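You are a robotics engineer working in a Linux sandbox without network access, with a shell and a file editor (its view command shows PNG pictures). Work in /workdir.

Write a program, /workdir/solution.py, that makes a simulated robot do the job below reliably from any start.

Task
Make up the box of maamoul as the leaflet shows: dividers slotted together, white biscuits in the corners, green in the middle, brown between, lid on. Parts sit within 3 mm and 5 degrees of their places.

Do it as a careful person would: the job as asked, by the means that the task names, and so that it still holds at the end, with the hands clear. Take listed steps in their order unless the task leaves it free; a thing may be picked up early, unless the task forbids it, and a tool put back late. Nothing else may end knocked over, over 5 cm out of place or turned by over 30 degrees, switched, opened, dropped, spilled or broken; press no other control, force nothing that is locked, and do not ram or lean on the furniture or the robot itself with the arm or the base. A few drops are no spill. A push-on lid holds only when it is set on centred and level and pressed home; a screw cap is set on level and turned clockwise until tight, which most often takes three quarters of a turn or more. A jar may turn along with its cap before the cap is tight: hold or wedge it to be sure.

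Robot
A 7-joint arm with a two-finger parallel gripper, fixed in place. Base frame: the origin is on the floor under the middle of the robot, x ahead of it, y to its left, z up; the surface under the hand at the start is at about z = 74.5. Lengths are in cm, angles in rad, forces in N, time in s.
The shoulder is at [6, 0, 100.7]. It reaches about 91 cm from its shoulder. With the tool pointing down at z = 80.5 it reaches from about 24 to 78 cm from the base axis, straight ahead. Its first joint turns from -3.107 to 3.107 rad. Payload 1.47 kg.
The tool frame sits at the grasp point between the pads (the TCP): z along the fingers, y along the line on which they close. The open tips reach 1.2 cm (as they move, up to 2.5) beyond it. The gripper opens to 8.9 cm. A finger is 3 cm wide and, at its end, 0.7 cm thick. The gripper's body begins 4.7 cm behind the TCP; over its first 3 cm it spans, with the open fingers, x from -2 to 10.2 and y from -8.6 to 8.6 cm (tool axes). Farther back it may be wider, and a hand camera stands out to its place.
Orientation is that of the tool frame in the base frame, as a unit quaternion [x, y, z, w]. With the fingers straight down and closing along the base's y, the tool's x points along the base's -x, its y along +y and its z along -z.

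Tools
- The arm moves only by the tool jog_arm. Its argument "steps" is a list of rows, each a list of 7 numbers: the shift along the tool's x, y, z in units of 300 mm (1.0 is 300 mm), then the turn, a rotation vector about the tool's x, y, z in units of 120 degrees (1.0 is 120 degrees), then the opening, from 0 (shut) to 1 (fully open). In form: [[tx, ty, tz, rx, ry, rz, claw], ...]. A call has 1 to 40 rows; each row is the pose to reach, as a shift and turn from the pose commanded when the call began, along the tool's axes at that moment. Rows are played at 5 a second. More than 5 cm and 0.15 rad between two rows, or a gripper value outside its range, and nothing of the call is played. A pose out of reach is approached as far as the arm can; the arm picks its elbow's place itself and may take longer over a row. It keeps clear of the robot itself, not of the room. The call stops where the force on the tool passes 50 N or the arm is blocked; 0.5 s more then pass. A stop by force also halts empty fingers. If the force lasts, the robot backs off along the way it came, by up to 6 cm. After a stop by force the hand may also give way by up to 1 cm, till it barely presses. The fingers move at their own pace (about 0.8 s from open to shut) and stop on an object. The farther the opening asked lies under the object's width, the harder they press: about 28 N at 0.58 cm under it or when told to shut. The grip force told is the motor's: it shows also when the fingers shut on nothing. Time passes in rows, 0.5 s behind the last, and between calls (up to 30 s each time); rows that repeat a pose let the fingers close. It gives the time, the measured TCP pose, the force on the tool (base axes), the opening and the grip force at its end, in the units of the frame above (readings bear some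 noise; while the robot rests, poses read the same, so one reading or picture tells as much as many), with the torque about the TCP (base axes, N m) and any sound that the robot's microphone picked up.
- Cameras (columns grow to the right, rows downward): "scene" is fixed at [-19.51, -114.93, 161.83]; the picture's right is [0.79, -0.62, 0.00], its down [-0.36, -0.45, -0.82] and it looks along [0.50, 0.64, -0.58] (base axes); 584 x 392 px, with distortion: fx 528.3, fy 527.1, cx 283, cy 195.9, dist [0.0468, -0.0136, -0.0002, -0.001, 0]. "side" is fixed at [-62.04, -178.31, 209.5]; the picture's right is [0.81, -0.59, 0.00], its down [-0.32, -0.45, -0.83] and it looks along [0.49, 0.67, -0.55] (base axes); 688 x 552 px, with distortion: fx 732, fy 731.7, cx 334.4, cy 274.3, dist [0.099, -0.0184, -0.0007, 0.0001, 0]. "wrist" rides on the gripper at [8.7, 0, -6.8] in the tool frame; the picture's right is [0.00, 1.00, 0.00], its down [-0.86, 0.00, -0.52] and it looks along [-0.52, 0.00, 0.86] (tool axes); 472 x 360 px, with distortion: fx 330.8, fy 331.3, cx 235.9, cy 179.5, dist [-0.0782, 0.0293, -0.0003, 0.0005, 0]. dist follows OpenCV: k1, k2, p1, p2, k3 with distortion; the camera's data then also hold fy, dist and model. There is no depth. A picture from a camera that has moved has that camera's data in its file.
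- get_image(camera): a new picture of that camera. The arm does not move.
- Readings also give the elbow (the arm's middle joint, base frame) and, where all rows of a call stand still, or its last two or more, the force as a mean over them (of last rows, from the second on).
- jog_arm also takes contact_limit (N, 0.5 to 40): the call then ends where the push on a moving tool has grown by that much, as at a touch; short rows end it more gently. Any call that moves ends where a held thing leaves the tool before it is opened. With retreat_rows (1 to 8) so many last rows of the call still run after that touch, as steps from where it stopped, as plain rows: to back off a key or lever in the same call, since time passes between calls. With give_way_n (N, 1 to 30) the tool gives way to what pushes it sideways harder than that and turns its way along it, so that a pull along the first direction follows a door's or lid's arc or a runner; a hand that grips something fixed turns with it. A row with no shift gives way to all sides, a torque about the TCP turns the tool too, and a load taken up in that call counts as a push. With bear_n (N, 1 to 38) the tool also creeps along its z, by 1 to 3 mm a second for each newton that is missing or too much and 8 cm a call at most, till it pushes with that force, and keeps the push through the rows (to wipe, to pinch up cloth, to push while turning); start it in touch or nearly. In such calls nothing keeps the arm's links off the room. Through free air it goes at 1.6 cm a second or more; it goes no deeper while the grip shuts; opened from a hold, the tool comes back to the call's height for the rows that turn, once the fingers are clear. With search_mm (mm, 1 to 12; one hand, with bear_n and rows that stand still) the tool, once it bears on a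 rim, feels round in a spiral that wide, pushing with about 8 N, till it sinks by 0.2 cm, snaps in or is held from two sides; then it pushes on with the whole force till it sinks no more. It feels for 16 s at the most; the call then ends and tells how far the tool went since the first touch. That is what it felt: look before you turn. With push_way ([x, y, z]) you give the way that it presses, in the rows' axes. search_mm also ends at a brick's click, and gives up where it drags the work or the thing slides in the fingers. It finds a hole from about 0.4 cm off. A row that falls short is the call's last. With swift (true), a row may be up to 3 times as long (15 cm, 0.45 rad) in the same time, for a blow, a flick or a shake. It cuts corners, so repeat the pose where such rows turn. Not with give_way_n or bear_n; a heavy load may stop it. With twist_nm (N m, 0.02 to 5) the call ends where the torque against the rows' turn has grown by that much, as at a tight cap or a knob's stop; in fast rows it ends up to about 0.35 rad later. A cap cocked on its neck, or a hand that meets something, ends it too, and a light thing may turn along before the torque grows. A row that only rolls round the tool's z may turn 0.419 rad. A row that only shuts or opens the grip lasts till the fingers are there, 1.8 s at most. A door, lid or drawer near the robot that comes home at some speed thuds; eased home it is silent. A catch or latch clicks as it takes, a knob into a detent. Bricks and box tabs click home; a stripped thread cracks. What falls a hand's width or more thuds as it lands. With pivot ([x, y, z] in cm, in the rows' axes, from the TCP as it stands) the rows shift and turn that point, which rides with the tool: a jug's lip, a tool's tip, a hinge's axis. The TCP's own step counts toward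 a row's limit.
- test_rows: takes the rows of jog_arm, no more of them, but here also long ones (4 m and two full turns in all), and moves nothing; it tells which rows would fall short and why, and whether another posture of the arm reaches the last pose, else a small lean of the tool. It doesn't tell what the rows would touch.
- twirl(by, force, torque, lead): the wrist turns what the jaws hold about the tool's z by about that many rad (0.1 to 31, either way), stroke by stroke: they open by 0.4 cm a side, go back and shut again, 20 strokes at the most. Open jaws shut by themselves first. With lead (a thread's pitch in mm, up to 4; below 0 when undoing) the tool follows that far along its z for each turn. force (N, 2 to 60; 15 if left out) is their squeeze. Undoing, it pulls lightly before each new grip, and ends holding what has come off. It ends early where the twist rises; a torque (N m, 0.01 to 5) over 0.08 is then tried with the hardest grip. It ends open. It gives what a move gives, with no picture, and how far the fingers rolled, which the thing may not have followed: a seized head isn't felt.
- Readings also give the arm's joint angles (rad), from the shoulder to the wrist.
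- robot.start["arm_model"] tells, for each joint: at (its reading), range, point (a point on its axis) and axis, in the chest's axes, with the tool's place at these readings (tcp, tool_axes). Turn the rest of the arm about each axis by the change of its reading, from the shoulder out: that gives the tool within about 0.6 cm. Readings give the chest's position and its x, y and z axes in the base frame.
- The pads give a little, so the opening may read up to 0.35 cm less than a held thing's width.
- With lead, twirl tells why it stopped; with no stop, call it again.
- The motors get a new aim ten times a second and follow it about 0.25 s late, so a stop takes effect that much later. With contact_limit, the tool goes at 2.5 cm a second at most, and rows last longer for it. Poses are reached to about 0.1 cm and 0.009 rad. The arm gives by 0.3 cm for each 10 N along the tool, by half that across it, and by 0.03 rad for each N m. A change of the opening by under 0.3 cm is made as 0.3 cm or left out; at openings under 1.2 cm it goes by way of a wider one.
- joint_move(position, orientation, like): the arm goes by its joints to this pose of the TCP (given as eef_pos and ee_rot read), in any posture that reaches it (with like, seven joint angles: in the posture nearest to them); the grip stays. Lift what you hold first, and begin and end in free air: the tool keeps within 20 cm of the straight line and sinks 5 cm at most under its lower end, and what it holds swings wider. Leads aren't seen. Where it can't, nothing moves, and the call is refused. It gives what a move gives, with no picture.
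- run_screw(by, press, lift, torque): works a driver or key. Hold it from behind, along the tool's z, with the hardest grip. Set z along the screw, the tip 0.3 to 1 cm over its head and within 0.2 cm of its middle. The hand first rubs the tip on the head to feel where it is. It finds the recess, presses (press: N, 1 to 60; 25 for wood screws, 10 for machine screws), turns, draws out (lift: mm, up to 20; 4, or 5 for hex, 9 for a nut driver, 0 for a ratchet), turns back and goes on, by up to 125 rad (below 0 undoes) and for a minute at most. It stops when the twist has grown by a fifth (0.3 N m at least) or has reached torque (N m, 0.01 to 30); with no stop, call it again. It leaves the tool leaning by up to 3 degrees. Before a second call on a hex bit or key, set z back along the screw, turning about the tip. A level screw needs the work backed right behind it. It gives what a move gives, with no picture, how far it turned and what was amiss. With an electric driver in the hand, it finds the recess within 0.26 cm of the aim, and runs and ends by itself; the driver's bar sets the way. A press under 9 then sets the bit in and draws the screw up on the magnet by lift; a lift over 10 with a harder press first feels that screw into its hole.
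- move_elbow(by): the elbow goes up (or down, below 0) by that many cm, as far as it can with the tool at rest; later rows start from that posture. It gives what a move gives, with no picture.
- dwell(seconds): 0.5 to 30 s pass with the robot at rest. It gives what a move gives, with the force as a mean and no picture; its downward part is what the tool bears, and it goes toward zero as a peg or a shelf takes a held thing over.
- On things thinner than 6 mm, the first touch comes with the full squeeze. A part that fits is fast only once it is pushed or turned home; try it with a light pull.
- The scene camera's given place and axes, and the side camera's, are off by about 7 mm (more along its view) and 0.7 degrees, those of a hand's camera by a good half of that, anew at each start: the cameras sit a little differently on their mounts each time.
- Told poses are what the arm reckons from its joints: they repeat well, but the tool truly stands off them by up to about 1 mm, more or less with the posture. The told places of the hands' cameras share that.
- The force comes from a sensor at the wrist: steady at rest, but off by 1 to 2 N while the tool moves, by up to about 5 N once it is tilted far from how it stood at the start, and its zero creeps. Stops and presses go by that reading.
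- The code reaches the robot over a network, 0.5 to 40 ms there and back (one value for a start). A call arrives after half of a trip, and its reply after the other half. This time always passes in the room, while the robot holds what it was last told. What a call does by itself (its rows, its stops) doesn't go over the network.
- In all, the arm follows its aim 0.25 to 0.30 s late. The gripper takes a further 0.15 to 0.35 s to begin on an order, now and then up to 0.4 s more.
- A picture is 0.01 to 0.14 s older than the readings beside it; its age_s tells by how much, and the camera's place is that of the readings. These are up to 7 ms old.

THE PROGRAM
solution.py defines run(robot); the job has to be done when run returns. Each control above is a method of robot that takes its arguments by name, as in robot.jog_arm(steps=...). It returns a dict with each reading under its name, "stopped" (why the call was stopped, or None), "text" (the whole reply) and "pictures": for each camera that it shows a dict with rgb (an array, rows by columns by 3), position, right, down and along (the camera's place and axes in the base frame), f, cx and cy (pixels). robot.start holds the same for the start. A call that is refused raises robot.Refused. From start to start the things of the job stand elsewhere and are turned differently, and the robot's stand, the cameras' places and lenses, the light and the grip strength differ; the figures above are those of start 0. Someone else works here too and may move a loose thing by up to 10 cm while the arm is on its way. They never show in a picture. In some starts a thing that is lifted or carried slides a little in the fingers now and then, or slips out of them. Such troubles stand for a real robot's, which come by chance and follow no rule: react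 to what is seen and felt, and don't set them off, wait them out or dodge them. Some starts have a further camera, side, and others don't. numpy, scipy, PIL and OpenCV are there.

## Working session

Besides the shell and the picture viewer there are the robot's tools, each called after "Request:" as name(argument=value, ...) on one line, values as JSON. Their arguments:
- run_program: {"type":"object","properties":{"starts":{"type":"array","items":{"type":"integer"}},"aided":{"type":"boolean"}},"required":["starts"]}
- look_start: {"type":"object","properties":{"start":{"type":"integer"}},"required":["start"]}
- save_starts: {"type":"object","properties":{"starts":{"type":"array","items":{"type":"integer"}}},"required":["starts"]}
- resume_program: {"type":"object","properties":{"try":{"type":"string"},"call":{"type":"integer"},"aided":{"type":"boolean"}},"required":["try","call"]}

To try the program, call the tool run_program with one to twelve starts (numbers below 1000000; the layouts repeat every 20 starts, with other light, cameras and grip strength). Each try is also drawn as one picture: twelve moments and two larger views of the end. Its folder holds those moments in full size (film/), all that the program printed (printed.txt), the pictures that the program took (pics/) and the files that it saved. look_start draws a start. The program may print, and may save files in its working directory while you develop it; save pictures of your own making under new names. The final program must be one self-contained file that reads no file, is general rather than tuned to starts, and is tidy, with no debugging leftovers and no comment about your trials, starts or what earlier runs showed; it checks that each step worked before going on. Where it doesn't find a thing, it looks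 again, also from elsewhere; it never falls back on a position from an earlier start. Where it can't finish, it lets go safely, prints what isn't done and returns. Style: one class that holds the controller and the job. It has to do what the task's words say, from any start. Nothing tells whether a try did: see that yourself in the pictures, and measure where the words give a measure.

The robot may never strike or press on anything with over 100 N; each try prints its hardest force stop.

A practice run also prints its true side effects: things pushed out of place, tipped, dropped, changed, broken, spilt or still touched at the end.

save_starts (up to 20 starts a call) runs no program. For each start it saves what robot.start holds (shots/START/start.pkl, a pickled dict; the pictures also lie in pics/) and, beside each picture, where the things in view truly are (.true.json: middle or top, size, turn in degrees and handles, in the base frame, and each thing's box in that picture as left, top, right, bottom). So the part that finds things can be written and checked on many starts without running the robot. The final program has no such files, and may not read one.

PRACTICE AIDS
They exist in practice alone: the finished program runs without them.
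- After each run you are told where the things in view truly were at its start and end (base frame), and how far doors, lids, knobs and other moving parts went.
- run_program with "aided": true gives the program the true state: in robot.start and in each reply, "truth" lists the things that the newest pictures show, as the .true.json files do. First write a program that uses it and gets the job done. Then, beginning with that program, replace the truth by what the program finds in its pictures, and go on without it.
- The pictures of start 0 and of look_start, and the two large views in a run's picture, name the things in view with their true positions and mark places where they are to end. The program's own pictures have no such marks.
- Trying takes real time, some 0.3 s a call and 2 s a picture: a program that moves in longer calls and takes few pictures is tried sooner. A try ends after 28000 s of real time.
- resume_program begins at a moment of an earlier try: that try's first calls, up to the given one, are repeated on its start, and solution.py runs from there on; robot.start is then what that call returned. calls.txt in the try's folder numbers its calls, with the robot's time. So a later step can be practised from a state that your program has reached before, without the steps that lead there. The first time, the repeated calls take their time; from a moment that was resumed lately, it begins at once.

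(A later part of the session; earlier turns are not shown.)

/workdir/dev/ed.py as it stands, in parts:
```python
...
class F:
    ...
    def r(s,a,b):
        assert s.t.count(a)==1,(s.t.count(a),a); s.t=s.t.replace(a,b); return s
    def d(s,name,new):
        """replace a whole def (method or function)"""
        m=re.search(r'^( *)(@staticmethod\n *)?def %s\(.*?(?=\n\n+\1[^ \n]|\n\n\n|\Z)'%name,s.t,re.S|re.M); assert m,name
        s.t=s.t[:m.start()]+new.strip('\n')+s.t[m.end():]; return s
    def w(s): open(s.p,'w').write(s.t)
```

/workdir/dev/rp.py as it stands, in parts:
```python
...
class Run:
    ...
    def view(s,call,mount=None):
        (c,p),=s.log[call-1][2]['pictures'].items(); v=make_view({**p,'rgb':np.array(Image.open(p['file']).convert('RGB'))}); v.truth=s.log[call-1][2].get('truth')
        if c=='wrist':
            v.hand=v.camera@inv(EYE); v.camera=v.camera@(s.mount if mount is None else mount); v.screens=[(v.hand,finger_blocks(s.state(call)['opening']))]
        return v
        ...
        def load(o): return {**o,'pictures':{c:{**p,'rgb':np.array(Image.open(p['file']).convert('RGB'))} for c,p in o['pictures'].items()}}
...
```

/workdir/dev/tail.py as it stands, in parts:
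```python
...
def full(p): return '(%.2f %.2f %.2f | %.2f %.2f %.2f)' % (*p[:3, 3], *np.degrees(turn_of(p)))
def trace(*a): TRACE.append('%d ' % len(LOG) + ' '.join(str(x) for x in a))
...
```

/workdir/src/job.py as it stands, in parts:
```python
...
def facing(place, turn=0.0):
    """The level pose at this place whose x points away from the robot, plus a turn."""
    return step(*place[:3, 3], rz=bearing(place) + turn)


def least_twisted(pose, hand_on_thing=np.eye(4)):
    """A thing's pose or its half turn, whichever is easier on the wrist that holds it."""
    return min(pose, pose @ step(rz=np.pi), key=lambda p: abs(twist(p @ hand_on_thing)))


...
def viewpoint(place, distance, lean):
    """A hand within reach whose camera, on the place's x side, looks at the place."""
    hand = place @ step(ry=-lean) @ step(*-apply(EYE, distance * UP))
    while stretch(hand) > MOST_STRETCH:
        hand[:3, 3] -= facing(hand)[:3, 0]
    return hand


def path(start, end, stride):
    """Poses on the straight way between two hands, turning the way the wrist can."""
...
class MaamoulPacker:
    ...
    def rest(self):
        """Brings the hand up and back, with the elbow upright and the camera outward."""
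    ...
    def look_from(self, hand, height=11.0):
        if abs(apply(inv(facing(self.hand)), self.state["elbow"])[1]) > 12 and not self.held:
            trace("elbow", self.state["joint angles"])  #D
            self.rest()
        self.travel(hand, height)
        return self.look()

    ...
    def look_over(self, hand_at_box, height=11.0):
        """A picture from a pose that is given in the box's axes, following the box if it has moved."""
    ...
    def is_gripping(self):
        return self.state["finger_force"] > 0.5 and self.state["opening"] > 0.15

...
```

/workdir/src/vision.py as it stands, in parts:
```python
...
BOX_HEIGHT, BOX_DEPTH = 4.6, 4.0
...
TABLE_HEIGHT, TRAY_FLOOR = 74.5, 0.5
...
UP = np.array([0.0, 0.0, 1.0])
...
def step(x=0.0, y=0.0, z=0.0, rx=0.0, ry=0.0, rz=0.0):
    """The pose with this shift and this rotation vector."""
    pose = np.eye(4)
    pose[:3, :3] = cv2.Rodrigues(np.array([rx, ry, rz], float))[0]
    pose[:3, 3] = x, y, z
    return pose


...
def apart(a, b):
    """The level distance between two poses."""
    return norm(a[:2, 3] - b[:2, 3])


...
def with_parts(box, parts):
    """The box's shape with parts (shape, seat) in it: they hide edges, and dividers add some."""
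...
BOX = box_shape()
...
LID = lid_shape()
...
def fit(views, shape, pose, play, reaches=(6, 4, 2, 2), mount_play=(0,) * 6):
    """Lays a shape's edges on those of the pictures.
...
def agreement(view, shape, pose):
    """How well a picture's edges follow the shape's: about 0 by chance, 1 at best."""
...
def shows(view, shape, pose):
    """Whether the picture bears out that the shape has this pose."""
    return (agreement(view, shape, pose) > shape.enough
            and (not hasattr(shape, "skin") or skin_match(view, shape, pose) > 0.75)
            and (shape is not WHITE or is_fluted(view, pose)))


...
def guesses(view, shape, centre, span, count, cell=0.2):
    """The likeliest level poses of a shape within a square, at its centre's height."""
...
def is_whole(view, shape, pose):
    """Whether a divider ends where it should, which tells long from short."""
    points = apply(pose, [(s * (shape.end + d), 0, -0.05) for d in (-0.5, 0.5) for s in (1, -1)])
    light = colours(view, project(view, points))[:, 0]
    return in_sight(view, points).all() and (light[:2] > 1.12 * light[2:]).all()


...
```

```bash
cd /workdir && sed -n 420,600p src/job.py; cat dev/tail.py
```

```text
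        neighbours = np.array([p[:3, 3] for p in others if apart(p, pose) > 2] + [SHOULDER])
        for turn in np.arange(-2.2, 2.21, 0.1):
            place = facing(pose, turn) @ tips
            hand = leaned(place, 2 * BISCUIT_RADIUS)
            hand = raised(hand, max(0, pose[2, 3] + 0.25 - lowest_point(hand, 2 * BISCUIT_RADIUS)))
            near = abs(apply(inv(place), neighbours)[:, :2])
            room = min(norm(np.maximum(abs(near - middle) - half, 0), axis=1).min()
                       for middle, half in (((0, 2.75), (1.5, 0.35)), ((0, 3.2), (0.5, 0.6))))
            camera = apply(hand, (10, 0, 6))
            overhang = max(0, apply(inv(self.box), camera)[1] - 12, self.off_row(camera) - WORK_WIDTH)
            yield hand, (min(room - BISCUIT_RADIUS, 0.6) - 0.1 * abs(turn) - tilt_of(hand)
                         - 0.05 * overhang - max(0, stretch(raised(hand, 7)) - MOST_STRETCH))

    def squeeze_gently(self):
        """Closes on a biscuit a hair's breadth at a time until it is just held."""
        width, touched = 2 * BISCUIT_RADIUS + 0.05, False
        while width > 3.5:
            # The fingers make no small moves, so each width is reached from a wider one.
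            self.grip(width + 0.34, width)
            force = self.state["finger_force"]
            trace("squeeze", round(width, 3), self.state["opening"], force)  #D
            if force > 1.75:
                return
            touched = touched or force > 0.35
            width -= 0.014 if touched else 0.028

    def take_biscuit(self, shape, seat):
        # For a corner cell the fingers are set off inward, clear of both walls.
        inward = -0.5 * np.sign(seat[1, 3]) * (seat[0, 3] != 0)
        tips = step(x=inward, z=shape.held_at)
        found, view = self.find(shape)
        others = [p for kind in BISCUITS for p in self.standing(view, kind)]
        pose, hand, merit = max(((p, hand, merit + agreement(view, shape, p)) for p in found
                                 for hand, merit in self.biscuit_grasps(p, tips, others)),
                                key=lambda choice: choice[2])
        trace("grasp", brief(pose), brief(hand), round(merit, 2), round(twist(hand), 2))  #D
        grasp = inv(pose) @ hand
        pose = self.confirm(view, shape, step(*pose[:2, 3], self.table + TRAY_FLOOR), (1, 1, 0, 0, 0, 0))
        self.opening = 4.8
        pose = self.confirm(self.look_from(raised(pose @ grasp, 3.2)), shape, pose, (1, 1, 0, 0, 0, 0))
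        hand = pose @ grasp
        if not self.feel(hand, 3, stride=0.2) and self.hand[2, 3] > hand[2, 3] + 0.4:
            raise RuntimeError(f"the fingers met something by the {shape.name}")
        self.squeeze_gently()
        self.take_hold(shape, step(*pose[:3, 3], rz=yaw_of(self.hand)))

    def set_in(self, seat):
        """Lowers the held biscuit into its cell as far as the fingers fit, and lets go."""
        self.look_over(self.holding_at(raised(seat, BOX_DEPTH + 1.5)), 9)
        hand = self.holding_at(self.box @ seat)
        dividers = self.box[2, 3] - BOX_DEPTH + DIVIDER_HEIGHT
        hand = raised(hand, dividers + 0.1 - lowest_point(hand, self.opening))
        self.go(raised(hand, 3))
        if not self.feel(hand, 2.5, stride=0.2) and self.hand[2, 3] > hand[2, 3] + 0.3:
            raise RuntimeError("the way into the cell is not free")
        trace("release", full(inv(hand) @ self.hand))  #D
        self.let_go()

    def centre_biscuit(self, shape, seat, offset):
        """Slides a biscuit to the middle of its cell with the fingertips resting on its top."""
        start = self.box @ seat @ offset
        hand = raised(facing(start), shape.height + tip_reach(0))
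        self.opening = 0.0
        self.travel(raised(hand, 2), 0)
        if not self.feel(raised(hand, 0.45), 1.5, stride=0.15):
            raise RuntimeError(f"the {shape.name} does not lie flat")
        self.feel(raised(hand, -0.35), 1.0, stride=0.04)
        trace("NUDGE", full(inv(hand) @ self.hand))  #D
        end = step(*1.1 * ((self.box @ seat) - start)[:2, 3]) @ self.aim
        self.jog([self.aim] * 4 + path(self.aim, end, 0.06) + [end], bear_n=2)
        self.go(raised(self.aim, 1), stride=0.5)

    # --------------------------------------------------------------- lid

    def take_lid(self, shape, seat):
        pose = self.find(shape)[0][0]
        grasp = inv(pose) @ leaned(raised(facing(pose), 0.6), KNOB_WIDTH)
        self.opening = 4.5
        view = self.look_from(raised(pose @ grasp, 3))
        pose = self.confirm(view, shape, pose, (0.5, 0.5, 0.3, 0, 0, 0.05))
        if not self.feel(pose @ grasp, 4):
            raise RuntimeError("the fingers met something by the lid's knob")
        self.grip(0.0)
        self.take_hold(shape, pose)

    def put_on(self, seat):
        """Sets the held lid on the box, centred and level, and presses it home."""
        place = least_twisted(self.box @ seat, inv(self.held.pose))
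        self.see_held(self.look_from(self.holding_at(raised(place, 2)), 10.5))
        home = self.holding_at(place)
        self.settle(raised(home, 1.1))
        self.feel(raised(self.aim, -1.7), 10, stride=0.15)
        trace("short by", full(inv(home) @ self.hand), self.state["force"], self.state["wrist_torque"])  #D
        self.let_go()

    # --------------------------------------------------------------- job

    def pack(self, shape, seat):
        """Fetches a part and sets it in, then looks and puts it right until it sits in its place."""
        take, set_in = ((self.take_biscuit, self.set_in) if shape.round else
                        (self.take_divider, self.slot_in) if shape.thin else (self.take_lid, self.put_on))
        released = False
        for attempt in range(ATTEMPTS):
            try:
                self.put_back()
                offset = self.inspect(shape, seat) if attempt else None
                if offset is None and released:
                    raise RuntimeError("it does not show in its place")
                if offset is None:
                    take(shape, seat)
                    set_in(seat)
                    released = True
                elif norm(offset[:3, 3]) < (0.17 if shape.round else 0.25) and norm(turn_of(offset)) < 0.02:
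                    return
                elif shape.round:
                    self.centre_biscuit(shape, seat, offset)
                elif shape.thin:
                    self.press_divider(seat, offset)
                else:
                    break
            except (RuntimeError, self.robot.Refused) as trouble:
                trace("TROUBLE", trouble, brief(self.hand), self.state["force"])  #D
                print(f"Trying the {shape.name} again: {str(trouble).split(';')[0]}")
                if "to be seen" in str(trouble) or attempt > 4: break  #D
        raise RuntimeError(f"a {shape.name} could not be put in its place")

    def run(self):
        top, pitch = DIVIDER_HEIGHT - BOX_DEPTH, 2 * np.array(GROOVE)
        parts = [(LONG, step(y=s * GROOVE[1], z=top)) for s in (1, -1)]
        parts += [(SHORT, step(x=s * GROOVE[0], z=top, rz=np.pi / 2)) for s in (1, -1)]
        for shape, cells in ((WHITE, [(1, 1), (-1, 1), (1, -1), (-1, -1)]),
                             (BROWN, [(1, 0), (0, 1), (0, -1), (-1, 0)]), (GREEN, [(0, 0)])):
            # A biscuit's seat is so turned that the fingers come down over dividers, not walls.
            parts += [(shape, step(*pitch * (i, j), -BOX_DEPTH,
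                                   rz=np.pi / 2 - (0.66 * i * j if j else i * np.pi / 2)))
                      for i, j in cells]
        parts.append((LID, step(z=LID_HEIGHT - LID_LIP)))
        try:
            self.survey()
            for part in parts:
                self.pack(*part)
                self.packed.append(part)
            print("The box is made up.")
        except (RuntimeError, self.robot.Refused) as trouble:
            left = [shape.name for shape, _ in parts[len(self.packed):]]
            print(f"Stopped: {trouble}. Not in place: {', '.join(left)}.")


def run(robot):
    MaamoulPacker(robot).run()


import pickle, time, traceback
np.set_printoptions(suppress=True, linewidth=220, precision=3, legacy="1.25")
LOG, TRACE = [], []
def brief(p): return '(%.2f %.2f %.2f y%.1f t%.1f)' % (*p[:3, 3], np.degrees(yaw_of(p)), np.degrees(tilt_of(p)))
def full(p): return '(%.2f %.2f %.2f | %.2f %.2f %.2f)' % (*p[:3, 3], *np.degrees(turn_of(p)))
def trace(*a): TRACE.append('%d ' % len(LOG) + ' '.join(str(x) for x in a))
class Recorder:
    def __init__(s, robot): s.r = robot; s.start = robot.start; s.Refused = robot.Refused
    def __getattr__(s, name):
        def call(**kw):
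            out = getattr(s.r, name)(**kw); LOG.append((name, kw, out)); return out
        return call
def run(robot):
    try: MaamoulPacker(Recorder(robot)).run()
    except Exception: print(traceback.format_exc()[-900:]); TRACE.append(traceback.format_exc())
    open('trace.txt', 'w').write('\n'.join(TRACE) + '\n')
    slim = lambda o: {**o, 'pictures': {c: {k: v for k, v in p.items() if k != 'rgb'} for c, p in (o.get('pictures') or {}).items()}}
    pickle.dump((slim(robot.start), [(n, k, slim(o)) for n, k, o in LOG]), open('log.pkl', 'wb'))
```

```bash
cd /workdir && cat dev/ed.py dev/rp.py dev/ev.py dev/t.sh dev/tr.py; ls; ls dev; ls runs 2>/dev/null | tail -30
```

```text
import re
class F:
    def __init__(s,p): s.p=p; s.t=open(p).read()
    def r(s,a,b):
        assert s.t.count(a)==1,(s.t.count(a),a); s.t=s.t.replace(a,b); return s
    def d(s,name,new):
        """replace a whole def (method or function)"""
        m=re.search(r'^( *)(@staticmethod\n *)?def %s\(.*?(?=\n\n+\1[^ \n]|\n\n\n|\Z)'%name,s.t,re.S|re.M); assert m,name
        s.t=s.t[:m.start()]+new.strip('\n')+s.t[m.end():]; return s
    def w(s): open(s.p,'w').write(s.t)
"""replay helpers: R=Run('008_start0'); R.view(call) gives the view of that call"""
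import sys,pickle,glob,re,time,os
exec(open('/workdir/src/vision.py').read()+open('/workdir/src/job.py').read()+open('/workdir/dev/tail.py').read())
from PIL import Image
def draw(view,items=(),sc=2,text=''):
    im=cv2.resize(np.uint8(255*np.clip(view.rgb[:,:,::-1]/255.,0,1)**.7),None,fx=sc,fy=sc,interpolation=cv2.INTER_CUBIC)
    for shape,pose in items:
        for u in visible_edges(view,shape,pose)[1]: cv2.circle(im,tuple(np.round((u+.5)*sc-.5).astype(int).tolist()),1,(255,255,0),-1)
    cv2.putText(im,str(text),(5,18),0,0.55,(0,255,255),1)
    return im
def sheet(ims,cols,out='/workdir/v/s.png'):
    ims=[cv2.resize(i,ims[0].shape[1::-1]) for i in ims]
    while len(ims)%cols: ims.append(ims[0]*0)
    cv2.imwrite(out,np.vstack([np.hstack(ims[i:i+cols]) for i in range(0,len(ims),cols)]))
class Run:
    def __init__(s,name):
        s.dir='/workdir/runs/%03d_start%d'%tuple(map(int,str(name).split('.'))); s.start,s.log=pickle.load(open(s.dir+'/log.pkl','rb'))
        for c,p in s.start['pictures'].items(): p['file']=f'{s.dir}/pics/000_{c}.png'
        files=sorted([f for f in glob.glob(s.dir+'/pics/*.png') if not os.path.basename(f).startswith('000')],key=lambda f:int(os.path.basename(f).split('_')[0]))
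        s.pics=[i+1 for i,(n,k,o) in enumerate(s.log) if o['pictures']]
        assert len(files)==len(s.pics),(len(files),len(s.pics))
        for f,i in zip(files,s.pics): list(s.log[i-1][2]['pictures'].values())[0]['file']=f
        s.trace=open(s.dir+'/trace.txt').read(); s.mount=np.eye(4)
        m=re.search(r'calibrated \((.*?) y(.*?) t.*?\[(.*?)\] \[(.*?)\]',s.trace)
        if m:
            f=lambda t:np.array(t.split(),float); s.mount=step(*f(m[3]),*np.radians(f(m[4]))); s.box=step(*f(m[1]),rz=np.radians(float(m[2])))
    def state(s,call): return next(o for n,k,o in s.log[:call][::-1] if 'eef_pos' in o)
    def view(s,call,mount=None):
        (c,p),=s.log[call-1][2]['pictures'].items(); v=make_view({**p,'rgb':np.array(Image.open(p['file']).convert('RGB'))}); v.truth=s.log[call-1][2].get('truth')
        if c=='wrist':
            v.hand=v.camera@inv(EYE); v.camera=v.camera@(s.mount if mount is None else mount); v.screens=[(v.hand,finger_blocks(s.state(call)['opening']))]
        return v
    def robot(s):
        def load(o): return {**o,'pictures':{c:{**p,'rgb':np.array(Image.open(p['file']).convert('RGB'))} for c,p in o['pictures'].items()}}
        it=iter(s.log)
        class Fake:
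            start=load(s.start); Refused=KeyError
            def __getattr__(_,name):
                def call(**kw):
                    n,k,o=next(it,(None,)*3)
                    if n!=name: raise EOFError(f'{name} vs {n}')
                    return load(o)
                return call
        return Fake()
if __name__=='__main__':
    R=Run(sys.argv[1]); a,b=int(sys.argv[2]),int(sys.argv[3]); idx=[i for i in R.pics if a<=i<=b]
    sc=float(sys.argv[4]) if len(sys.argv)>4 else 1
    sheet([draw(R.view(i),(),sc,i) for i in idx],min(len(idx),int(4.2/sc)))
"""ev.py RUN... : one line per try: troubles, nudges, forces, true end offsets (aided)"""
import sys,glob,pickle,re,numpy as np
for r in sys.argv[1:]:
  for d in sorted(glob.glob('/workdir/runs/%03d_*'%int(r))):
    s,log=pickle.load(open(d+'/log.pkl','rb')); t=open(d+'/trace.txt').read()
    sq=[float(x) for x in re.findall(r'squeeze \S+ \S+ (\S+)',t)]+[0]; hf=[float(x) for x in re.findall(r'held \w+ biscuit.* (\S+)\n',t)] or [0]
    line=f"{d[14:]} nudges {t.count('NUDGE')} rim {t.count('ON THE RIM')} search {t.count('SEARCHING')} elbow {t.count('elbow')} boxmoved {t.count('BOX MOVED')} squeeze n{len(sq)} max {max(sq)} held {min(hf)}..{max(hf)} troubles@{re.findall(r'(\d+) TROUBLE',t)}"
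    worst=[]
    for m in re.finditer(r'(\d+) seated \w+ biscuit \((\S+) (\S+)',t):
        T=log[int(m[1])-1][2].get('truth') or []; b=[x for x in T if x['name']=='inlaid box']
        if b:
            a=np.radians(b[0]['yaw']); R=np.array([[np.cos(a),np.sin(a)],[-np.sin(a),np.cos(a)]])
            for x in T:
                p=R@np.subtract(x['centre'],b[0]['centre'])[:2] if x['name'].endswith('maamoul') else [99,99]
                if max(np.abs(p))<9: c=np.round(p/[6.4,5.8]); worst.append((tuple(c+0.),np.linalg.norm(p-c*[6.4,5.8])))
    print(line, 'true', ' '.join('%.2f'%v for v in dict(worst).values()).replace('0.','.'))
#!/bin/bash
# t.sh RUN.START [from] [to] [egrep pattern]
d=$(printf '/workdir/runs/%03d_start%d' ${1%.*} ${1#*.})
awk -v a=${2:-0} -v b=${3:-9999} '$1>=a && $1<=b' $d/trace.txt | grep -E "${4:-.}" | grep -v squeeze | sed 's/ biscuit//g; s/ divider//g; s/ y-\?0.0 t0.0//g; s/ t0.0//g; s/ | -\?0.00 -\?0.00 -\?0.00//' | cut -c1-170
"""tr.py RUN.START a b : calls with the truth of things that changed"""
import sys,pickle,numpy as np
s,log=pickle.load(open('/workdir/runs/%03d_start%d/log.pkl'%tuple(map(int,sys.argv[1].split('.'))),'rb'))
a,b=int(sys.argv[2]),int(sys.argv[3]); seen=set()
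for i,(n,k,o) in enumerate(log):
    now={(x['name'][:7],tuple(x['centre']),x['yaw'],x['tilt']) for x in o.get('truth') or [] if 'leaflet' not in x['name'] and 'door' not in x['name']}
    if a<=i+1<=b: print(i+1,n[:5],o.get('eef_pos',''),o.get('opening',''),o.get('finger_force',''),o.get('force',''),(o['stopped'] or '')[:50],o.get('sound',''),*sorted(now-seen))
    seen|=now
build.sh
dev
pics
runs
shots
solution.py
src
start0
v
base.py
bs.py
bset.py
bset_11.1.pkl
bset_12.7.pkl
bset_13.1.pkl
bset_13.10.pkl
e1.py
e2.py
e3.py
e4.py
e5.py
ed.py
ev.py
geo.py
rp.py
sheet.py
t.sh
tail.py
tr.py
vt.py
x1.py
x2.py
x3.py
002_start0
003_start0
004_start0
006_start0
007_start0
008_start0
009_start0
010_start0
010_start1
011_start0
011_start1
012_start7
013_start1
013_start10
014_start1
014_start10
015_start2
015_start3
015_start4
015_start5
016_start2
017_start11
017_start12
017_start13
017_start6
017_start8
017_start9
```

```bash
cd /workdir && ls shots/0 shots/0/pics; python3 - <<'E'
import json,glob,numpy as np
for s in range(0,40):
    T=json.load(open(glob.glob(f'shots/{s}/pics/*scene.true.json')[0]))
    T=T if isinstance(T,list) else T.get('things',T)
    if s==0:
        for x in T: print({k:v for k,v in x.items() if k!='box'})
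    b=[x for x in T if x['name']=='inlaid box'][0]
    print(s,b['centre'],b['yaw'],end=' | ')
E
```

```text
shots/0:
pics
start.pkl

shots/0/pics:
000_scene.json
000_scene.png
000_scene.true.json
000_side.json
000_side.png
000_side.true.json
000_wrist.json
000_wrist.png
000_wrist.true.json
{'name': 'inlaid box', 'centre': [47.3, -21.8, 76.8], 'size': [20.4, 18.6, 4.6], 'yaw': -90.0, 'tilt': 0, 'foot_top_z': [74.5, 79.1]}
{'name': 'long divider', 'centre': [48.4, 0.3, 76.3], 'size': [19.5, 0.4, 2.6], 'yaw': 1.0, 'tilt': 0, 'foot_top_z': [75.0, 77.6]}
{'name': 'short divider', 'centre': [47.1, -41.5, 76.3], 'size': [17.7, 0.4, 2.6], 'yaw': -8.0, 'tilt': 0, 'foot_top_z': [75.0, 77.6]}
{'name': 'long divider', 'centre': [48.5, -4.5, 76.3], 'size': [19.5, 0.4, 2.6], 'yaw': 1.0, 'tilt': 0, 'foot_top_z': [75.0, 77.6]}
{'name': 'short divider', 'centre': [46.5, -46.0, 76.3], 'size': [17.7, 0.4, 2.6], 'yaw': -8.0, 'tilt': 0, 'foot_top_z': [75.0, 77.6]}
{'name': 'walnut maamoul', 'centre': [40.6, 18.4, 76.3], 'size': [4.0, 4.0, 2.6], 'yaw': -89.0, 'tilt': 0, 'foot_top_z': [75.0, 77.6]}
{'name': 'walnut maamoul', 'centre': [40.7, 12.4, 76.3], 'size': [4.0, 4.0, 2.6], 'yaw': -52.0, 'tilt': 0, 'foot_top_z': [75.0, 77.6]}
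{'name': 'walnut maamoul', 'centre': [48.1, 18.5, 76.3], 'size': [4.0, 4.0, 2.6], 'yaw': -15.0, 'tilt': 0, 'foot_top_z': [75.0, 77.6]}
{'name': 'walnut maamoul', 'centre': [55.6, 18.6, 76.3], 'size': [4.0, 4.0, 2.6], 'yaw': 22.0, 'tilt': 0, 'foot_top_z': [75.0, 77.6]}
{'name': 'date maamoul', 'centre': [40.8, 6.4, 76.0], 'size': [4.0, 4.0, 2.0], 'yaw': -89.0, 'tilt': 0, 'foot_top_z': [75.0, 77.0]}
{'name': 'date maamoul', 'centre': [48.2, 12.5, 76.0], 'size': [4.0, 4.0, 2.0], 'yaw': -52.0, 'tilt': 0, 'foot_top_z': [75.0, 77.0]}
{'name': 'date maamoul', 'centre': [47.0, 5.3, 76.0], 'size': [4.0, 4.0, 2.0], 'yaw': -123.0, 'tilt': 0, 'foot_top_z': [75.0, 77.0]}
{'name': 'date maamoul', 'centre': [55.7, 12.6, 76.0], 'size': [4.0, 4.0, 2.0], 'yaw': 22.0, 'tilt': 0, 'foot_top_z': [75.0, 77.0]}
{'name': 'pistachio maamoul', 'centre': [56.7, 4.8, 76.1], 'size': [4.0, 4.0, 2.2], 'yaw': -99.0, 'tilt': 0, 'foot_top_z': [75.0, 77.2]}
{'name': 'inlaid box lid', 'centre': [44.8, -58.5, 76.6], 'size': [20.4, 18.6, 3.3], 'yaw': -8.0, 'tilt': 0, 'foot_top_z': [75.0, 78.3]}
{'name': 'maamoul tray', 'centre': [48.3, 7.3, 75.1], 'size': [31.0, 29.0, 1.3], 'yaw': -89.0, 'tilt': 0, 'foot_top_z': [74.5, 75.8]}
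0 [47.3, -21.8, 76.8] -90.0 | 1 [53.1, -8.1, 76.8] -90.0 | 2 [45.0, 29.0, 76.8] -41.0 | 3 [47.4, 6.6, 76.8] -109.0 | 4 [43.2, 33.7, 76.8] -44.0 | 5 [49.9, 23.8, 76.8] -50.0 | 6 [53.9, 23.8, 76.8] -42.0 | 7 [52.3, -0.9, 76.8] -94.0 | 8 [51.0, -8.0, 76.8] -86.0 | 9 [48.6, 35.9, 76.8] -33.0 | 10 [50.4, 39.1, 76.8] -46.0 | 11 [51.6, 42.6, 76.8] -42.0 | 12 [51.1, 27.4, 76.8] -47.0 | 13 [53.2, 29.8, 76.8] -38.0 | 14 [51.9, 6.7, 76.8] -92.0 | 15 [54.1, 29.1, 76.8] -38.0 | 16 [49.5, -11.2, 76.8] -83.0 | 17 [50.7, -21.9, 76.8] -88.0 | 18 [47.6, 5.1, 76.8] -83.0 | 19 [54.5, -18.3, 76.8] -92.0 | 20 [47.3, -21.8, 76.8] -90.0 | 21 [53.1, -8.1, 76.8] -90.0 | 22 [45.0, 29.0, 76.8] -41.0 | 23 [47.5, 6.6, 76.8] -109.0 | 24 [43.2, 33.7, 76.8] -44.0 | 25 [49.9, 23.8, 76.8] -50.0 | 26 [53.9, 23.8, 76.8] -42.0 | 27 [52.3, -0.9, 76.8] -94.0 | 28 [51.0, -8.0, 76.8] -86.0 | 29 [48.6, 35.9, 76.8] -33.0 | 30 [50.4, 39.1, 76.8] -46.0 | 31 [51.6, 42.6, 76.8] -42.0 | 32 [51.1, 27.4, 76.8] -47.0 | 33 [53.2, 29.8, 76.8] -38.0 | 34 [51.9, 6.7, 76.8] -92.0 | 35 [54.1, 29.1, 76.8] -38.0 | 36 [49.5, -11.2, 76.8] -83.0 | 37 [50.7, -21.9, 76.8] -88.0 | 38 [47.6, 5.1, 76.8] -83.0 | 39 [54.5, -18.3, 76.8] -92.0 | 
```

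```bash
cd /workdir && cat > dev/bx.py <<'E'
import sys; sys.path.insert(0,'dev')
from rp import *
rng=np.random.default_rng(0)
for name in '13.1 13.10 15.2 15.3 15.4 15.5 17.8 17.9 17.11 17.12 17.13 17.6'.split():
    R=Run(name); call=R.pics[1]; out=[]
    for k in range(5):
        m=R.mount@step(*rng.normal(0,1,3)*[.5,.5,.8],*rng.normal(0,.009,3)) if name!='17.6' else np.eye(4)
        v=R.view(call if name!='17.6' else R.pics[1+k],m)
        h=TABLE_HEIGHT+BOX_HEIGHT; eye,along=v.camera[:3,3],v.camera[:3,2]; d=(h-eye[2])/along[2]
        G=guesses(v,BOX,eye+d*along,24+d,6)
        a=max(agreement(v,BOX,fit([v],BOX,g,(1,1,.2,0,0,.1))[0]) for g in G)
        b=[agreement(v,BOX,fit([v],BOX,g,(1,1,1,0,0,.1),(12,8,6,4,2,2))[0]) for g in G]
        c=max(agreement(v,BOX,fit([v],BOX,g,(1,1,.5,0,0,.1))[0]) for dz in (-1.6,-.8,0,.8,1.6) for g in guesses(v,BOX,eye+d*along+dz*UP,24+d,2))
        out.append('%.2f/%.2f(%d)/%.2f'%(a,max(b),sum(x>.6 for x in b),c))
    print(name,*out,flush=True)
E
time python3 dev/bx.py
```

```text
13.1 0.74/0.74(3)/0.74 0.73/0.73(2)/0.73 0.41/0.73(4)/0.73 0.73/0.73(2)/0.73 0.73/0.73(2)/0.73
13.10 0.72/0.72(2)/0.72 0.39/0.71(1)/0.71 0.72/0.72(3)/0.72 0.72/0.72(2)/0.72 0.72/0.72(1)/0.72
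15.2 0.31/0.65(1)/0.65 0.63/0.63(3)/0.63 0.30/0.65(1)/0.65 0.65/0.65(1)/0.65 0.64/0.64(1)/0.64
15.3 0.61/0.61(2)/0.61 0.34/0.61(2)/0.61 0.60/0.60(1)/0.60 0.61/0.61(2)/0.61 0.35/0.62(4)/0.62
15.4 0.76/0.76(1)/0.76 0.75/0.74(1)/0.74 0.77/0.77(1)/0.77 0.73/0.73(1)/0.73 0.46/0.77(3)/0.77
15.5 0.70/0.70(1)/0.70 0.39/0.64(2)/0.64 0.33/0.70(2)/0.70 0.31/0.70(1)/0.70 0.37/0.68(4)/0.68
17.8 0.66/0.66(3)/0.66 0.64/0.64(2)/0.64 0.64/0.64(3)/0.64 0.64/0.65(2)/0.65 0.66/0.66(3)/0.66
17.9 0.68/0.68(1)/0.68 0.64/0.64(2)/0.64 0.68/0.68(2)/0.68 0.68/0.68(2)/0.68 0.36/0.60(0)/0.60
17.11 0.34/0.69(2)/0.69 0.70/0.70(1)/0.70 0.33/0.69(1)/0.69 0.69/0.69(2)/0.69 0.70/0.69(1)/0.69
17.12 0.70/0.70(2)/0.70 0.71/0.71(1)/0.71 0.37/0.71(1)/0.71 0.41/0.70(2)/0.70 0.71/0.71(2)/0.71
17.13 0.65/0.65(2)/0.65 0.71/0.71(2)/0.71 0.36/0.71(1)/0.71 0.70/0.70(2)/0.70 0.71/0.71(1)/0.71
17.6 0.38/0.71(1)/0.71 0.37/0.73(2)/0.73 0.46/0.73(2)/0.73 0.34/0.70(2)/0.70 0.40/0.75(1)/0.76
real	1m2.923s
user	1m38.965s
sys	0m0.950s
```

```bash
cd /workdir && grep -h ' box (' runs/01[3-7]*/trace.txt | awk '{print $NF}' | sort -n | uniq -c | head -20 | tr '\n' ';'; echo; for r in 15.3 15.4 15.5 17.8 17.9 17.11 17.12 17.13; do bash dev/t.sh $r 0 9999 'lid|short by' | tail -4 | cut -d' ' -f2- | tr '\n' ' '; echo; done; grep -h 'seated.*biscuit' runs/01[5-7]*/trace.txt | awk '{print $3, $NF}' | sort | awk '{a[$1]=a[$1]" "$2} END{for(k in a) print k,a[k]}' | sed 's/0\././g'; grep -h 'seated.*divider' runs/01[5-7]*/trace.txt | awk '{print $NF}' | sort -n | head -5 | tr '\n' ' '; grep -c TROUBLE runs/01[5-7]*/trace.txt | tr '\n' ' '; grep -h TROUBLE runs/01[57]*/trace.txt | cut -c1-120
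```

```text
      1 0.59;      1 0.61;      2 0.65;      6 0.66;      2 0.67;      5 0.68;      4 0.69;      3 0.7;     12 0.71;     13 0.72;     13 0.73;     12 0.74;     22 0.75;     21 0.76;     24 0.77;     17 0.78;     21 0.79;     26 0.8;     39 0.81;     23 0.82;
confirm lid (47.48 -30.03 76.34 y5.5) 0.96 held lid (-0.02 -0.01 -0.06 | 0.08 -0.21 0.00) 0.93 2.38 28.2 short by (-0.02 -0.01 0.01 | 0.07 0.13 -0.01) [-0.6, -0.5, -2.3] [0.13, -0.02, 0.01] seated lid (0.00 -0.05 -0.08 | -0.68 -0.02 -0.03) 0.98 
confirm lid (66.39 7.20 76.29 y36.6) 0.88 held lid (0.01 -0.01 -0.03 | 0.07 -0.10 -0.00) 0.85 2.36 27.6 short by (-0.03 -0.00 0.00 | -0.07 0.05 -0.08) [-0.2, 0.0, -2.6] [0.02, -0.06, 0.01] seated lid (0.04 -0.03 -0.06 | -0.66 -0.08 -0.11) 0.97 
confirm lid (74.82 -1.39 76.20 y35.7) 0.91 held lid (-0.00 -0.01 -0.04 | 0.16 -0.03 -0.08) 0.9 2.39 27.6 short by (0.02 -0.03 0.04 | -0.01 0.24 -0.02) [-0.1, -0.1, -2.8] [0.0, 0.05, 0.0] seated lid (-0.01 -0.02 -0.09 | -0.75 0.07 0.02) 0.97 
confirm lid (44.14 -42.22 76.27 y1.8) 0.97 held lid (0.01 -0.02 -0.09 | 0.19 -0.01 -3.07) 0.94 2.35 27.9 short by (-0.01 -0.01 0.03 | 0.23 0.04 -0.12) [-0.3, -0.4, -3.4] [0.07, -0.06, -0.01] seated lid (-0.00 0.01 -0.07 | -0.71 0.22 -0.12) 0.97 
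confirm lid (71.78 8.08 76.37 y41.7) 0.93 held lid (0.03 -0.04 -0.01 | -0.02 -0.22 -0.12) 0.91 2.4 27.8 short by (-0.00 -0.01 0.02 | 0.07 -0.05 0.14) [-0.1, 0.3, -3.0] [0.02, -0.1, 0.0] seated lid (-0.01 -0.02 -0.09 | -0.61 0.03 0.13) 0.98 
confirm lid (73.24 12.83 76.25 y30.0) 0.95 held lid (-0.01 0.01 0.05 | -0.13 -0.17 0.04) 0.97 2.41 28.5 short by (-0.02 0.03 0.14 | 0.36 -0.11 -0.18) [-0.1, -0.3, -3.3] [0.04, -0.02, 0.0] seated lid (-0.00 0.01 -0.10 | -0.57 -0.10 -0.16) 0.98 
confirm lid (73.56 -1.45 76.29 y31.1) 0.96 held lid (0.01 -0.02 0.03 | -0.24 -0.29 -0.04) 0.95 2.39 27.9 short by (0.03 -0.01 0.03 | 0.02 -0.23 -0.18) [-0.2, 0.5, -2.3] [-0.11, 0.0, 0.01] seated lid (0.02 -0.02 -0.11 | -0.69 0.05 -0.27) 0.98 
confirm lid (75.12 0.09 76.27 y58.7) 0.95 held lid (0.01 -0.01 -0.03 | -0.04 -0.13 -0.07) 0.92 2.37 27.3 short by (0.01 -0.04 0.00 | 0.21 0.11 -0.07) [0.2, -0.4, -2.9] [0.07, 0.05, 0.02] seated lid (0.00 0.03 -0.09 | -0.62 0.11 0.01) 0.98 
brown  .87 .89 .89 .89 .89 .89 .9 .9 .9 .9 .9 .9 .91 .91 .91 .91 .91 .91 .91 .91 .91 .92 .92 .92 .92 .92 .92 .92 .92 .93 .93 .93 .93 .93
white  .26 .26 .28 .32 .33 .34 .37 .66 .68 .69 .72 .73 .76 .76 .76 .76 .76 .77 .78 .78 .78 .78 .78 .79 .79 .8 .8 .8 .81 .82 .82 .82 .82 .82 .83 .83 .83 .83 .83 .83 .83 .84 .84 .84 .85 .85 .85 .85 .85 .86 .87 .87 .9
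green  .91 .93 .93 .94 .94 .94 .94 .94 .95
0.14 0.14 0.79 0.81 0.84 runs/015_start2/trace.txt:5 runs/015_start3/trace.txt:3 runs/015_start4/trace.txt:0 runs/015_start5/trace.txt:0 runs/016_start2/trace.txt:0 runs/017_start11/trace.txt:1 runs/017_start12/trace.txt:0 runs/017_start13/trace.txt:0 runs/017_start6/trace.txt:0 runs/017_start8/trace.txt:1 runs/017_start9/trace.txt:0 110 TROUBLE stopped in row 4: the held thing left the tool; the commanded pose is now the measured one (17.42 48.53 83.5
153 TROUBLE stopped in row 5: the held thing left the tool; the commanded pose is now the measured one (18.68 58.73 83.5
165 TROUBLE stopped in row 2: the held thing left the tool; the commanded pose is now the measured one (18.25 59.14 79.6
220 TROUBLE the white biscuit is not where it was (41.34 24.34 81.00 y34.6 t0.0) [0.1, -0.7, -0.3]
270 TROUBLE no white biscuit is to be seen (60.82 14.96 99.33 y146.7 t5.7) [-0.6, -0.8, -0.3]
29 TROUBLE the long divider has slipped (50.78 7.26 83.75 y70.5 t12.6) [0.2, 0.1, 0.1]
46 TROUBLE the long divider has slipped (50.77 7.25 83.81 y70.6 t12.7) [0.2, 0.2, -0.3]
177 TROUBLE the white biscuit is not where it was (41.73 47.95 81.10 y53.4 t0.0) [-0.4, -0.1, 0.2]
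110 TROUBLE the white biscuit is not where it was (16.36 63.10 80.92 y92.1 t0.0) [0.1, -0.2, 0.3]
114 TROUBLE the white biscuit is not where it was (41.50 27.02 80.94 y37.4 t0.0) [-0.3, 0.2, -0.1]
```

```bash
cd /workdir && grep -h 'held.*divider' runs/01[3-7]*/trace.txt | awk '{print $(NF-2)}' | sort -n | head -12 | tr '\n' ' '; echo; bash dev/t.sh 15.3 20 66; python3 dev/rp.py 15.3 25 30 2
```

```text
0.5 0.56 0.58 0.6 0.8 0.8 0.81 0.81 0.81 0.84 0.85 0.85 
20 found long [('(49.53 25.35 77.68 y0.2)', 0.9), ('(49.47 30.23 77.63 y0.2)', 0.89)]
22 confirm long (49.56 25.33 77.67 y0.2) 0.94
24 confirm long (49.56 25.36 77.66 y0.3) 0.93
29 held long (-0.08 -0.02 0.00 | 0.00 -0.00 0.17) 0.5 0.4 26.3
29 TROUBLE the long has slipped (50.78 7.26 83.75 y70.5 t12.6) [0.2, 0.1, 0.1]
35 box (47.46 6.58 79.12 y-109.2) 0.74
35 seated long (-0.00 -0.00 0.27 | 0.00 -3.58 -0.00) 0.14
37 found long [('(49.49 25.29 77.56 y0.4)', 0.92), ('(49.49 30.15 77.63 y0.2)', 0.88)]
39 confirm long (49.48 25.40 77.64 y0.5) 0.92
41 confirm long (49.50 25.34 77.63 y0.4) 0.89
46 held long (-0.04 -0.01 0.00 | 0.00 0.00 0.10) 0.56 0.4 26.3
46 TROUBLE the long has slipped (50.77 7.25 83.81 y70.6 t12.7) [0.2, 0.2, -0.3]
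52 box (47.47 6.56 79.13 y-109.2) 0.73
52 seated long (0.00 0.00 0.23 | 0.00 -3.79 0.00) 0.14
54 found long [('(49.46 25.32 77.58 y0.3)', 0.92), ('(49.56 30.17 77.70 y0.2)', 0.9)]
56 confirm long (49.51 25.38 77.60 y0.3) 0.92
58 confirm long (49.49 25.34 77.62 y0.3) 0.95
63 held long (-0.04 0.00 0.00 | 0.00 0.00 0.25) 0.6 0.4 25.7
63 box (47.45 6.57 79.11 y-109.2) 0.65
64 miss (0.07 -0.05 0.04 | -0.11 0.05 -0.04)
66 short by (-0.02 -0.10 0.00 | -0.18 -0.05 -0.13) [-0.6, -0.1, 0.7] [0.01, -0.02, 0.0]
```

View /workdir/v/s.png

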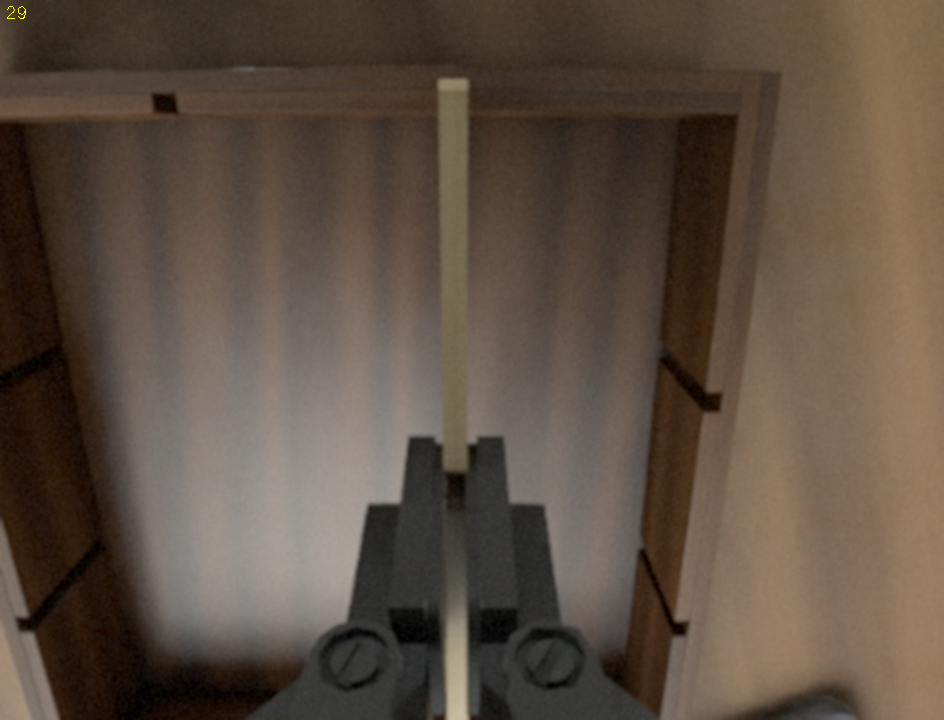

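```bash
cd /workdir && cp -r src /tmp/src_017 && python3 - <<'E'
import sys; sys.path.insert(0,'dev')
from ed import F
V=F('src/vision.py')
V.r('least=110, enough=0.6)','least=110, enough=0.54)')
V.d('sightings','''
def sightings(view, shape, centre, span):
    """The poses, best first, at which the picture shows such things standing level."""
    count, play, reaches = ((20, (1, 1, 0.2, 0, 0, 0), (6, 4, 2, 2)) if shape.round else
                            (6, (1, 1, 1, 0, 0, 0.1), (12, 8, 6, 4, 2, 2)) if shape.name == BOX.name else
                            (6, (1, 1, 0.2, 0, 0, 0.1), (6, 4, 2, 2)))
    poses = [fit([view], shape, guess, play, reaches)[0]
             for guess in guesses(view, shape, centre, span, count)]
    found = []
    for pose in sorted(poses, key=lambda p: -agreement(view, shape, p)):
        if (shows(view, shape, pose) and (not hasattr(shape, "end") or is_whole(view, shape, pose))
                and all(apart(pose, other) > 3 for other in found)):
            found.append(pose)
    return found
''')
V.w()
J=F('src/job.py')
J.r('ATTEMPTS = 12','ATTEMPTS, MISHAPS = 16, 7')
J.r('''        self.held = None

    # ------------------------------------------------------------ moving''','''        self.held = None
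        self.blocked = []

    # ------------------------------------------------------------ moving''')
J.r('''raise RuntimeError(f"no {shape.name} is to be seen")''','''raise LookupError(f"no {shape.name} is to be seen")''')
J.r('''raise RuntimeError("the box is not to be seen")''','''raise LookupError("the box is not to be seen")''')
J.r('''A step that fails raises RuntimeError."""''','''

    A step that fails raises RuntimeError, and a search that finds nothing LookupError.
    """''').r('and the job.  \n','and the job.\n')
J.r('''        for view in views:
            view.camera = view.camera @ self.mount
''','''        for view in views:
            view.camera = view.camera @ self.mount
''')
J.r('''        supply = step(*np.mean''','''        if np.mean([agreement(view, BOX, self.box) for view in views]) < BOX.enough:
            raise RuntimeError("the pictures of the box do not agree")
        self.table = self.box[2, 3] - BOX_HEIGHT
        supply = step(*np.mean''').r('''        self.table = self.box[2, 3] - BOX_HEIGHT
        for view in views:''','''        for view in views:''')
J.r('''        self.rest()
        scene =''','''        self.mount = np.eye(4)
        self.rest()
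        scene =''')
J.d('inspect','''
    def seated(self, view, shape, seat):
        """The pose, in a seat's axes, of the part that a picture shows in it, or None."""
        play = ((1, 1, 0, 0, 0, 0) if shape.round else (0.03, 0.01, 1, 0, 0.1, 0) if shape.thin
                else (0.5, 0.5, 0.5, 0.1, 0.1, 0.1))
        if shape is not LID:
            others = with_parts(BOX, [part for part in self.packed if part[1] is not seat])
            view = screened(view, self.box, others)
        pose, _ = fit([view], shape, self.box @ seat, play, (14, 9, 5, 3, 2))
        trace("seated", shape.name, full(inv(self.box @ seat) @ pose), round(agreement(view, shape, pose), 2))  #D
        return inv(self.box @ seat) @ pose if shows(view, shape, pose) else None

    def inspect(self, shape, seat, turn):
        """Takes a close look at a seat, from a side that the turn varies."""
        place = self.box @ seat
        if shape is LID:
            return self.seated(self.look_from(viewpoint(facing(place, turn), 30, 0.3)), shape, seat)
        if shape.round:
            hand = viewpoint(facing(place, turn) @ step(x=-3), 20, 0.3)
        else:
            hand = viewpoint(least_twisted(place @ step(rz=np.pi / 2 + turn / 2)), 24, 0)
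        return self.seated(self.look_over(inv(self.box) @ hand), shape, seat)
''')
J.r('''        view, shape = SimpleNamespace(**vars(view)), with_parts(BOX, self.packed)
        if self.held:
            view.screens = view.screens + [(self.hand @ self.held.pose, self.held.shape.blocks)]
''','''        shape = with_parts(BOX, self.packed)
        if self.held:
            view = screened(view, self.hand @ self.held.pose, self.held.shape)
''')
J.r('''        elif not (shape.round and self.is_gripping()):''','''        elif not self.is_gripping():''')
J.w()
V=F('src/vision.py')
V.r('''def project(view''','''def screened(view, pose, shape):
    """The picture with one more thing known to hide what lies behind it."""
    return SimpleNamespace(**{**vars(view), "screens": view.screens + [(pose, shape.blocks)]})


def project(view''').w()
E
python3 dev/ev.py 17
```

```text
017_start11 nudges 1 rim 1 search 0 elbow 0 boxmoved 0 squeeze n39 max 2.8 held 0.8..2.2 troubles@['110'] true .04 .03 .08 .14 .07 .06 .06 .04 .10
017_start12 nudges 0 rim 0 search 0 elbow 0 boxmoved 0 squeeze n44 max 3.0 held 1.4..2.7 troubles@[] true .15 .08 .10 .03 .20 .04 .08 .05 .00
017_start13 nudges 1 rim 0 search 0 elbow 0 boxmoved 0 squeeze n37 max 2.5 held 1.7..3.2 troubles@[] true .11 .09 .03 .03 .07 .13 .08 .08 .10
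017_start6 nudges 0 rim 0 search 15 elbow 0 boxmoved 0 squeeze n1 max 0 held 0..0 troubles@[] true 
017_start8 nudges 1 rim 1 search 0 elbow 1 boxmoved 0 squeeze n49 max 2.4 held 1.7..2.3 troubles@['114'] true .17 .16 .14 .13 .06 .11 .14 .12 .10
017_start9 nudges 3 rim 0 search 0 elbow 0 boxmoved 0 squeeze n47 max 2.1 held 1.6..2.6 troubles@[] true .11 .12 .05 .08 .12 .15 .09 .17 .10
```

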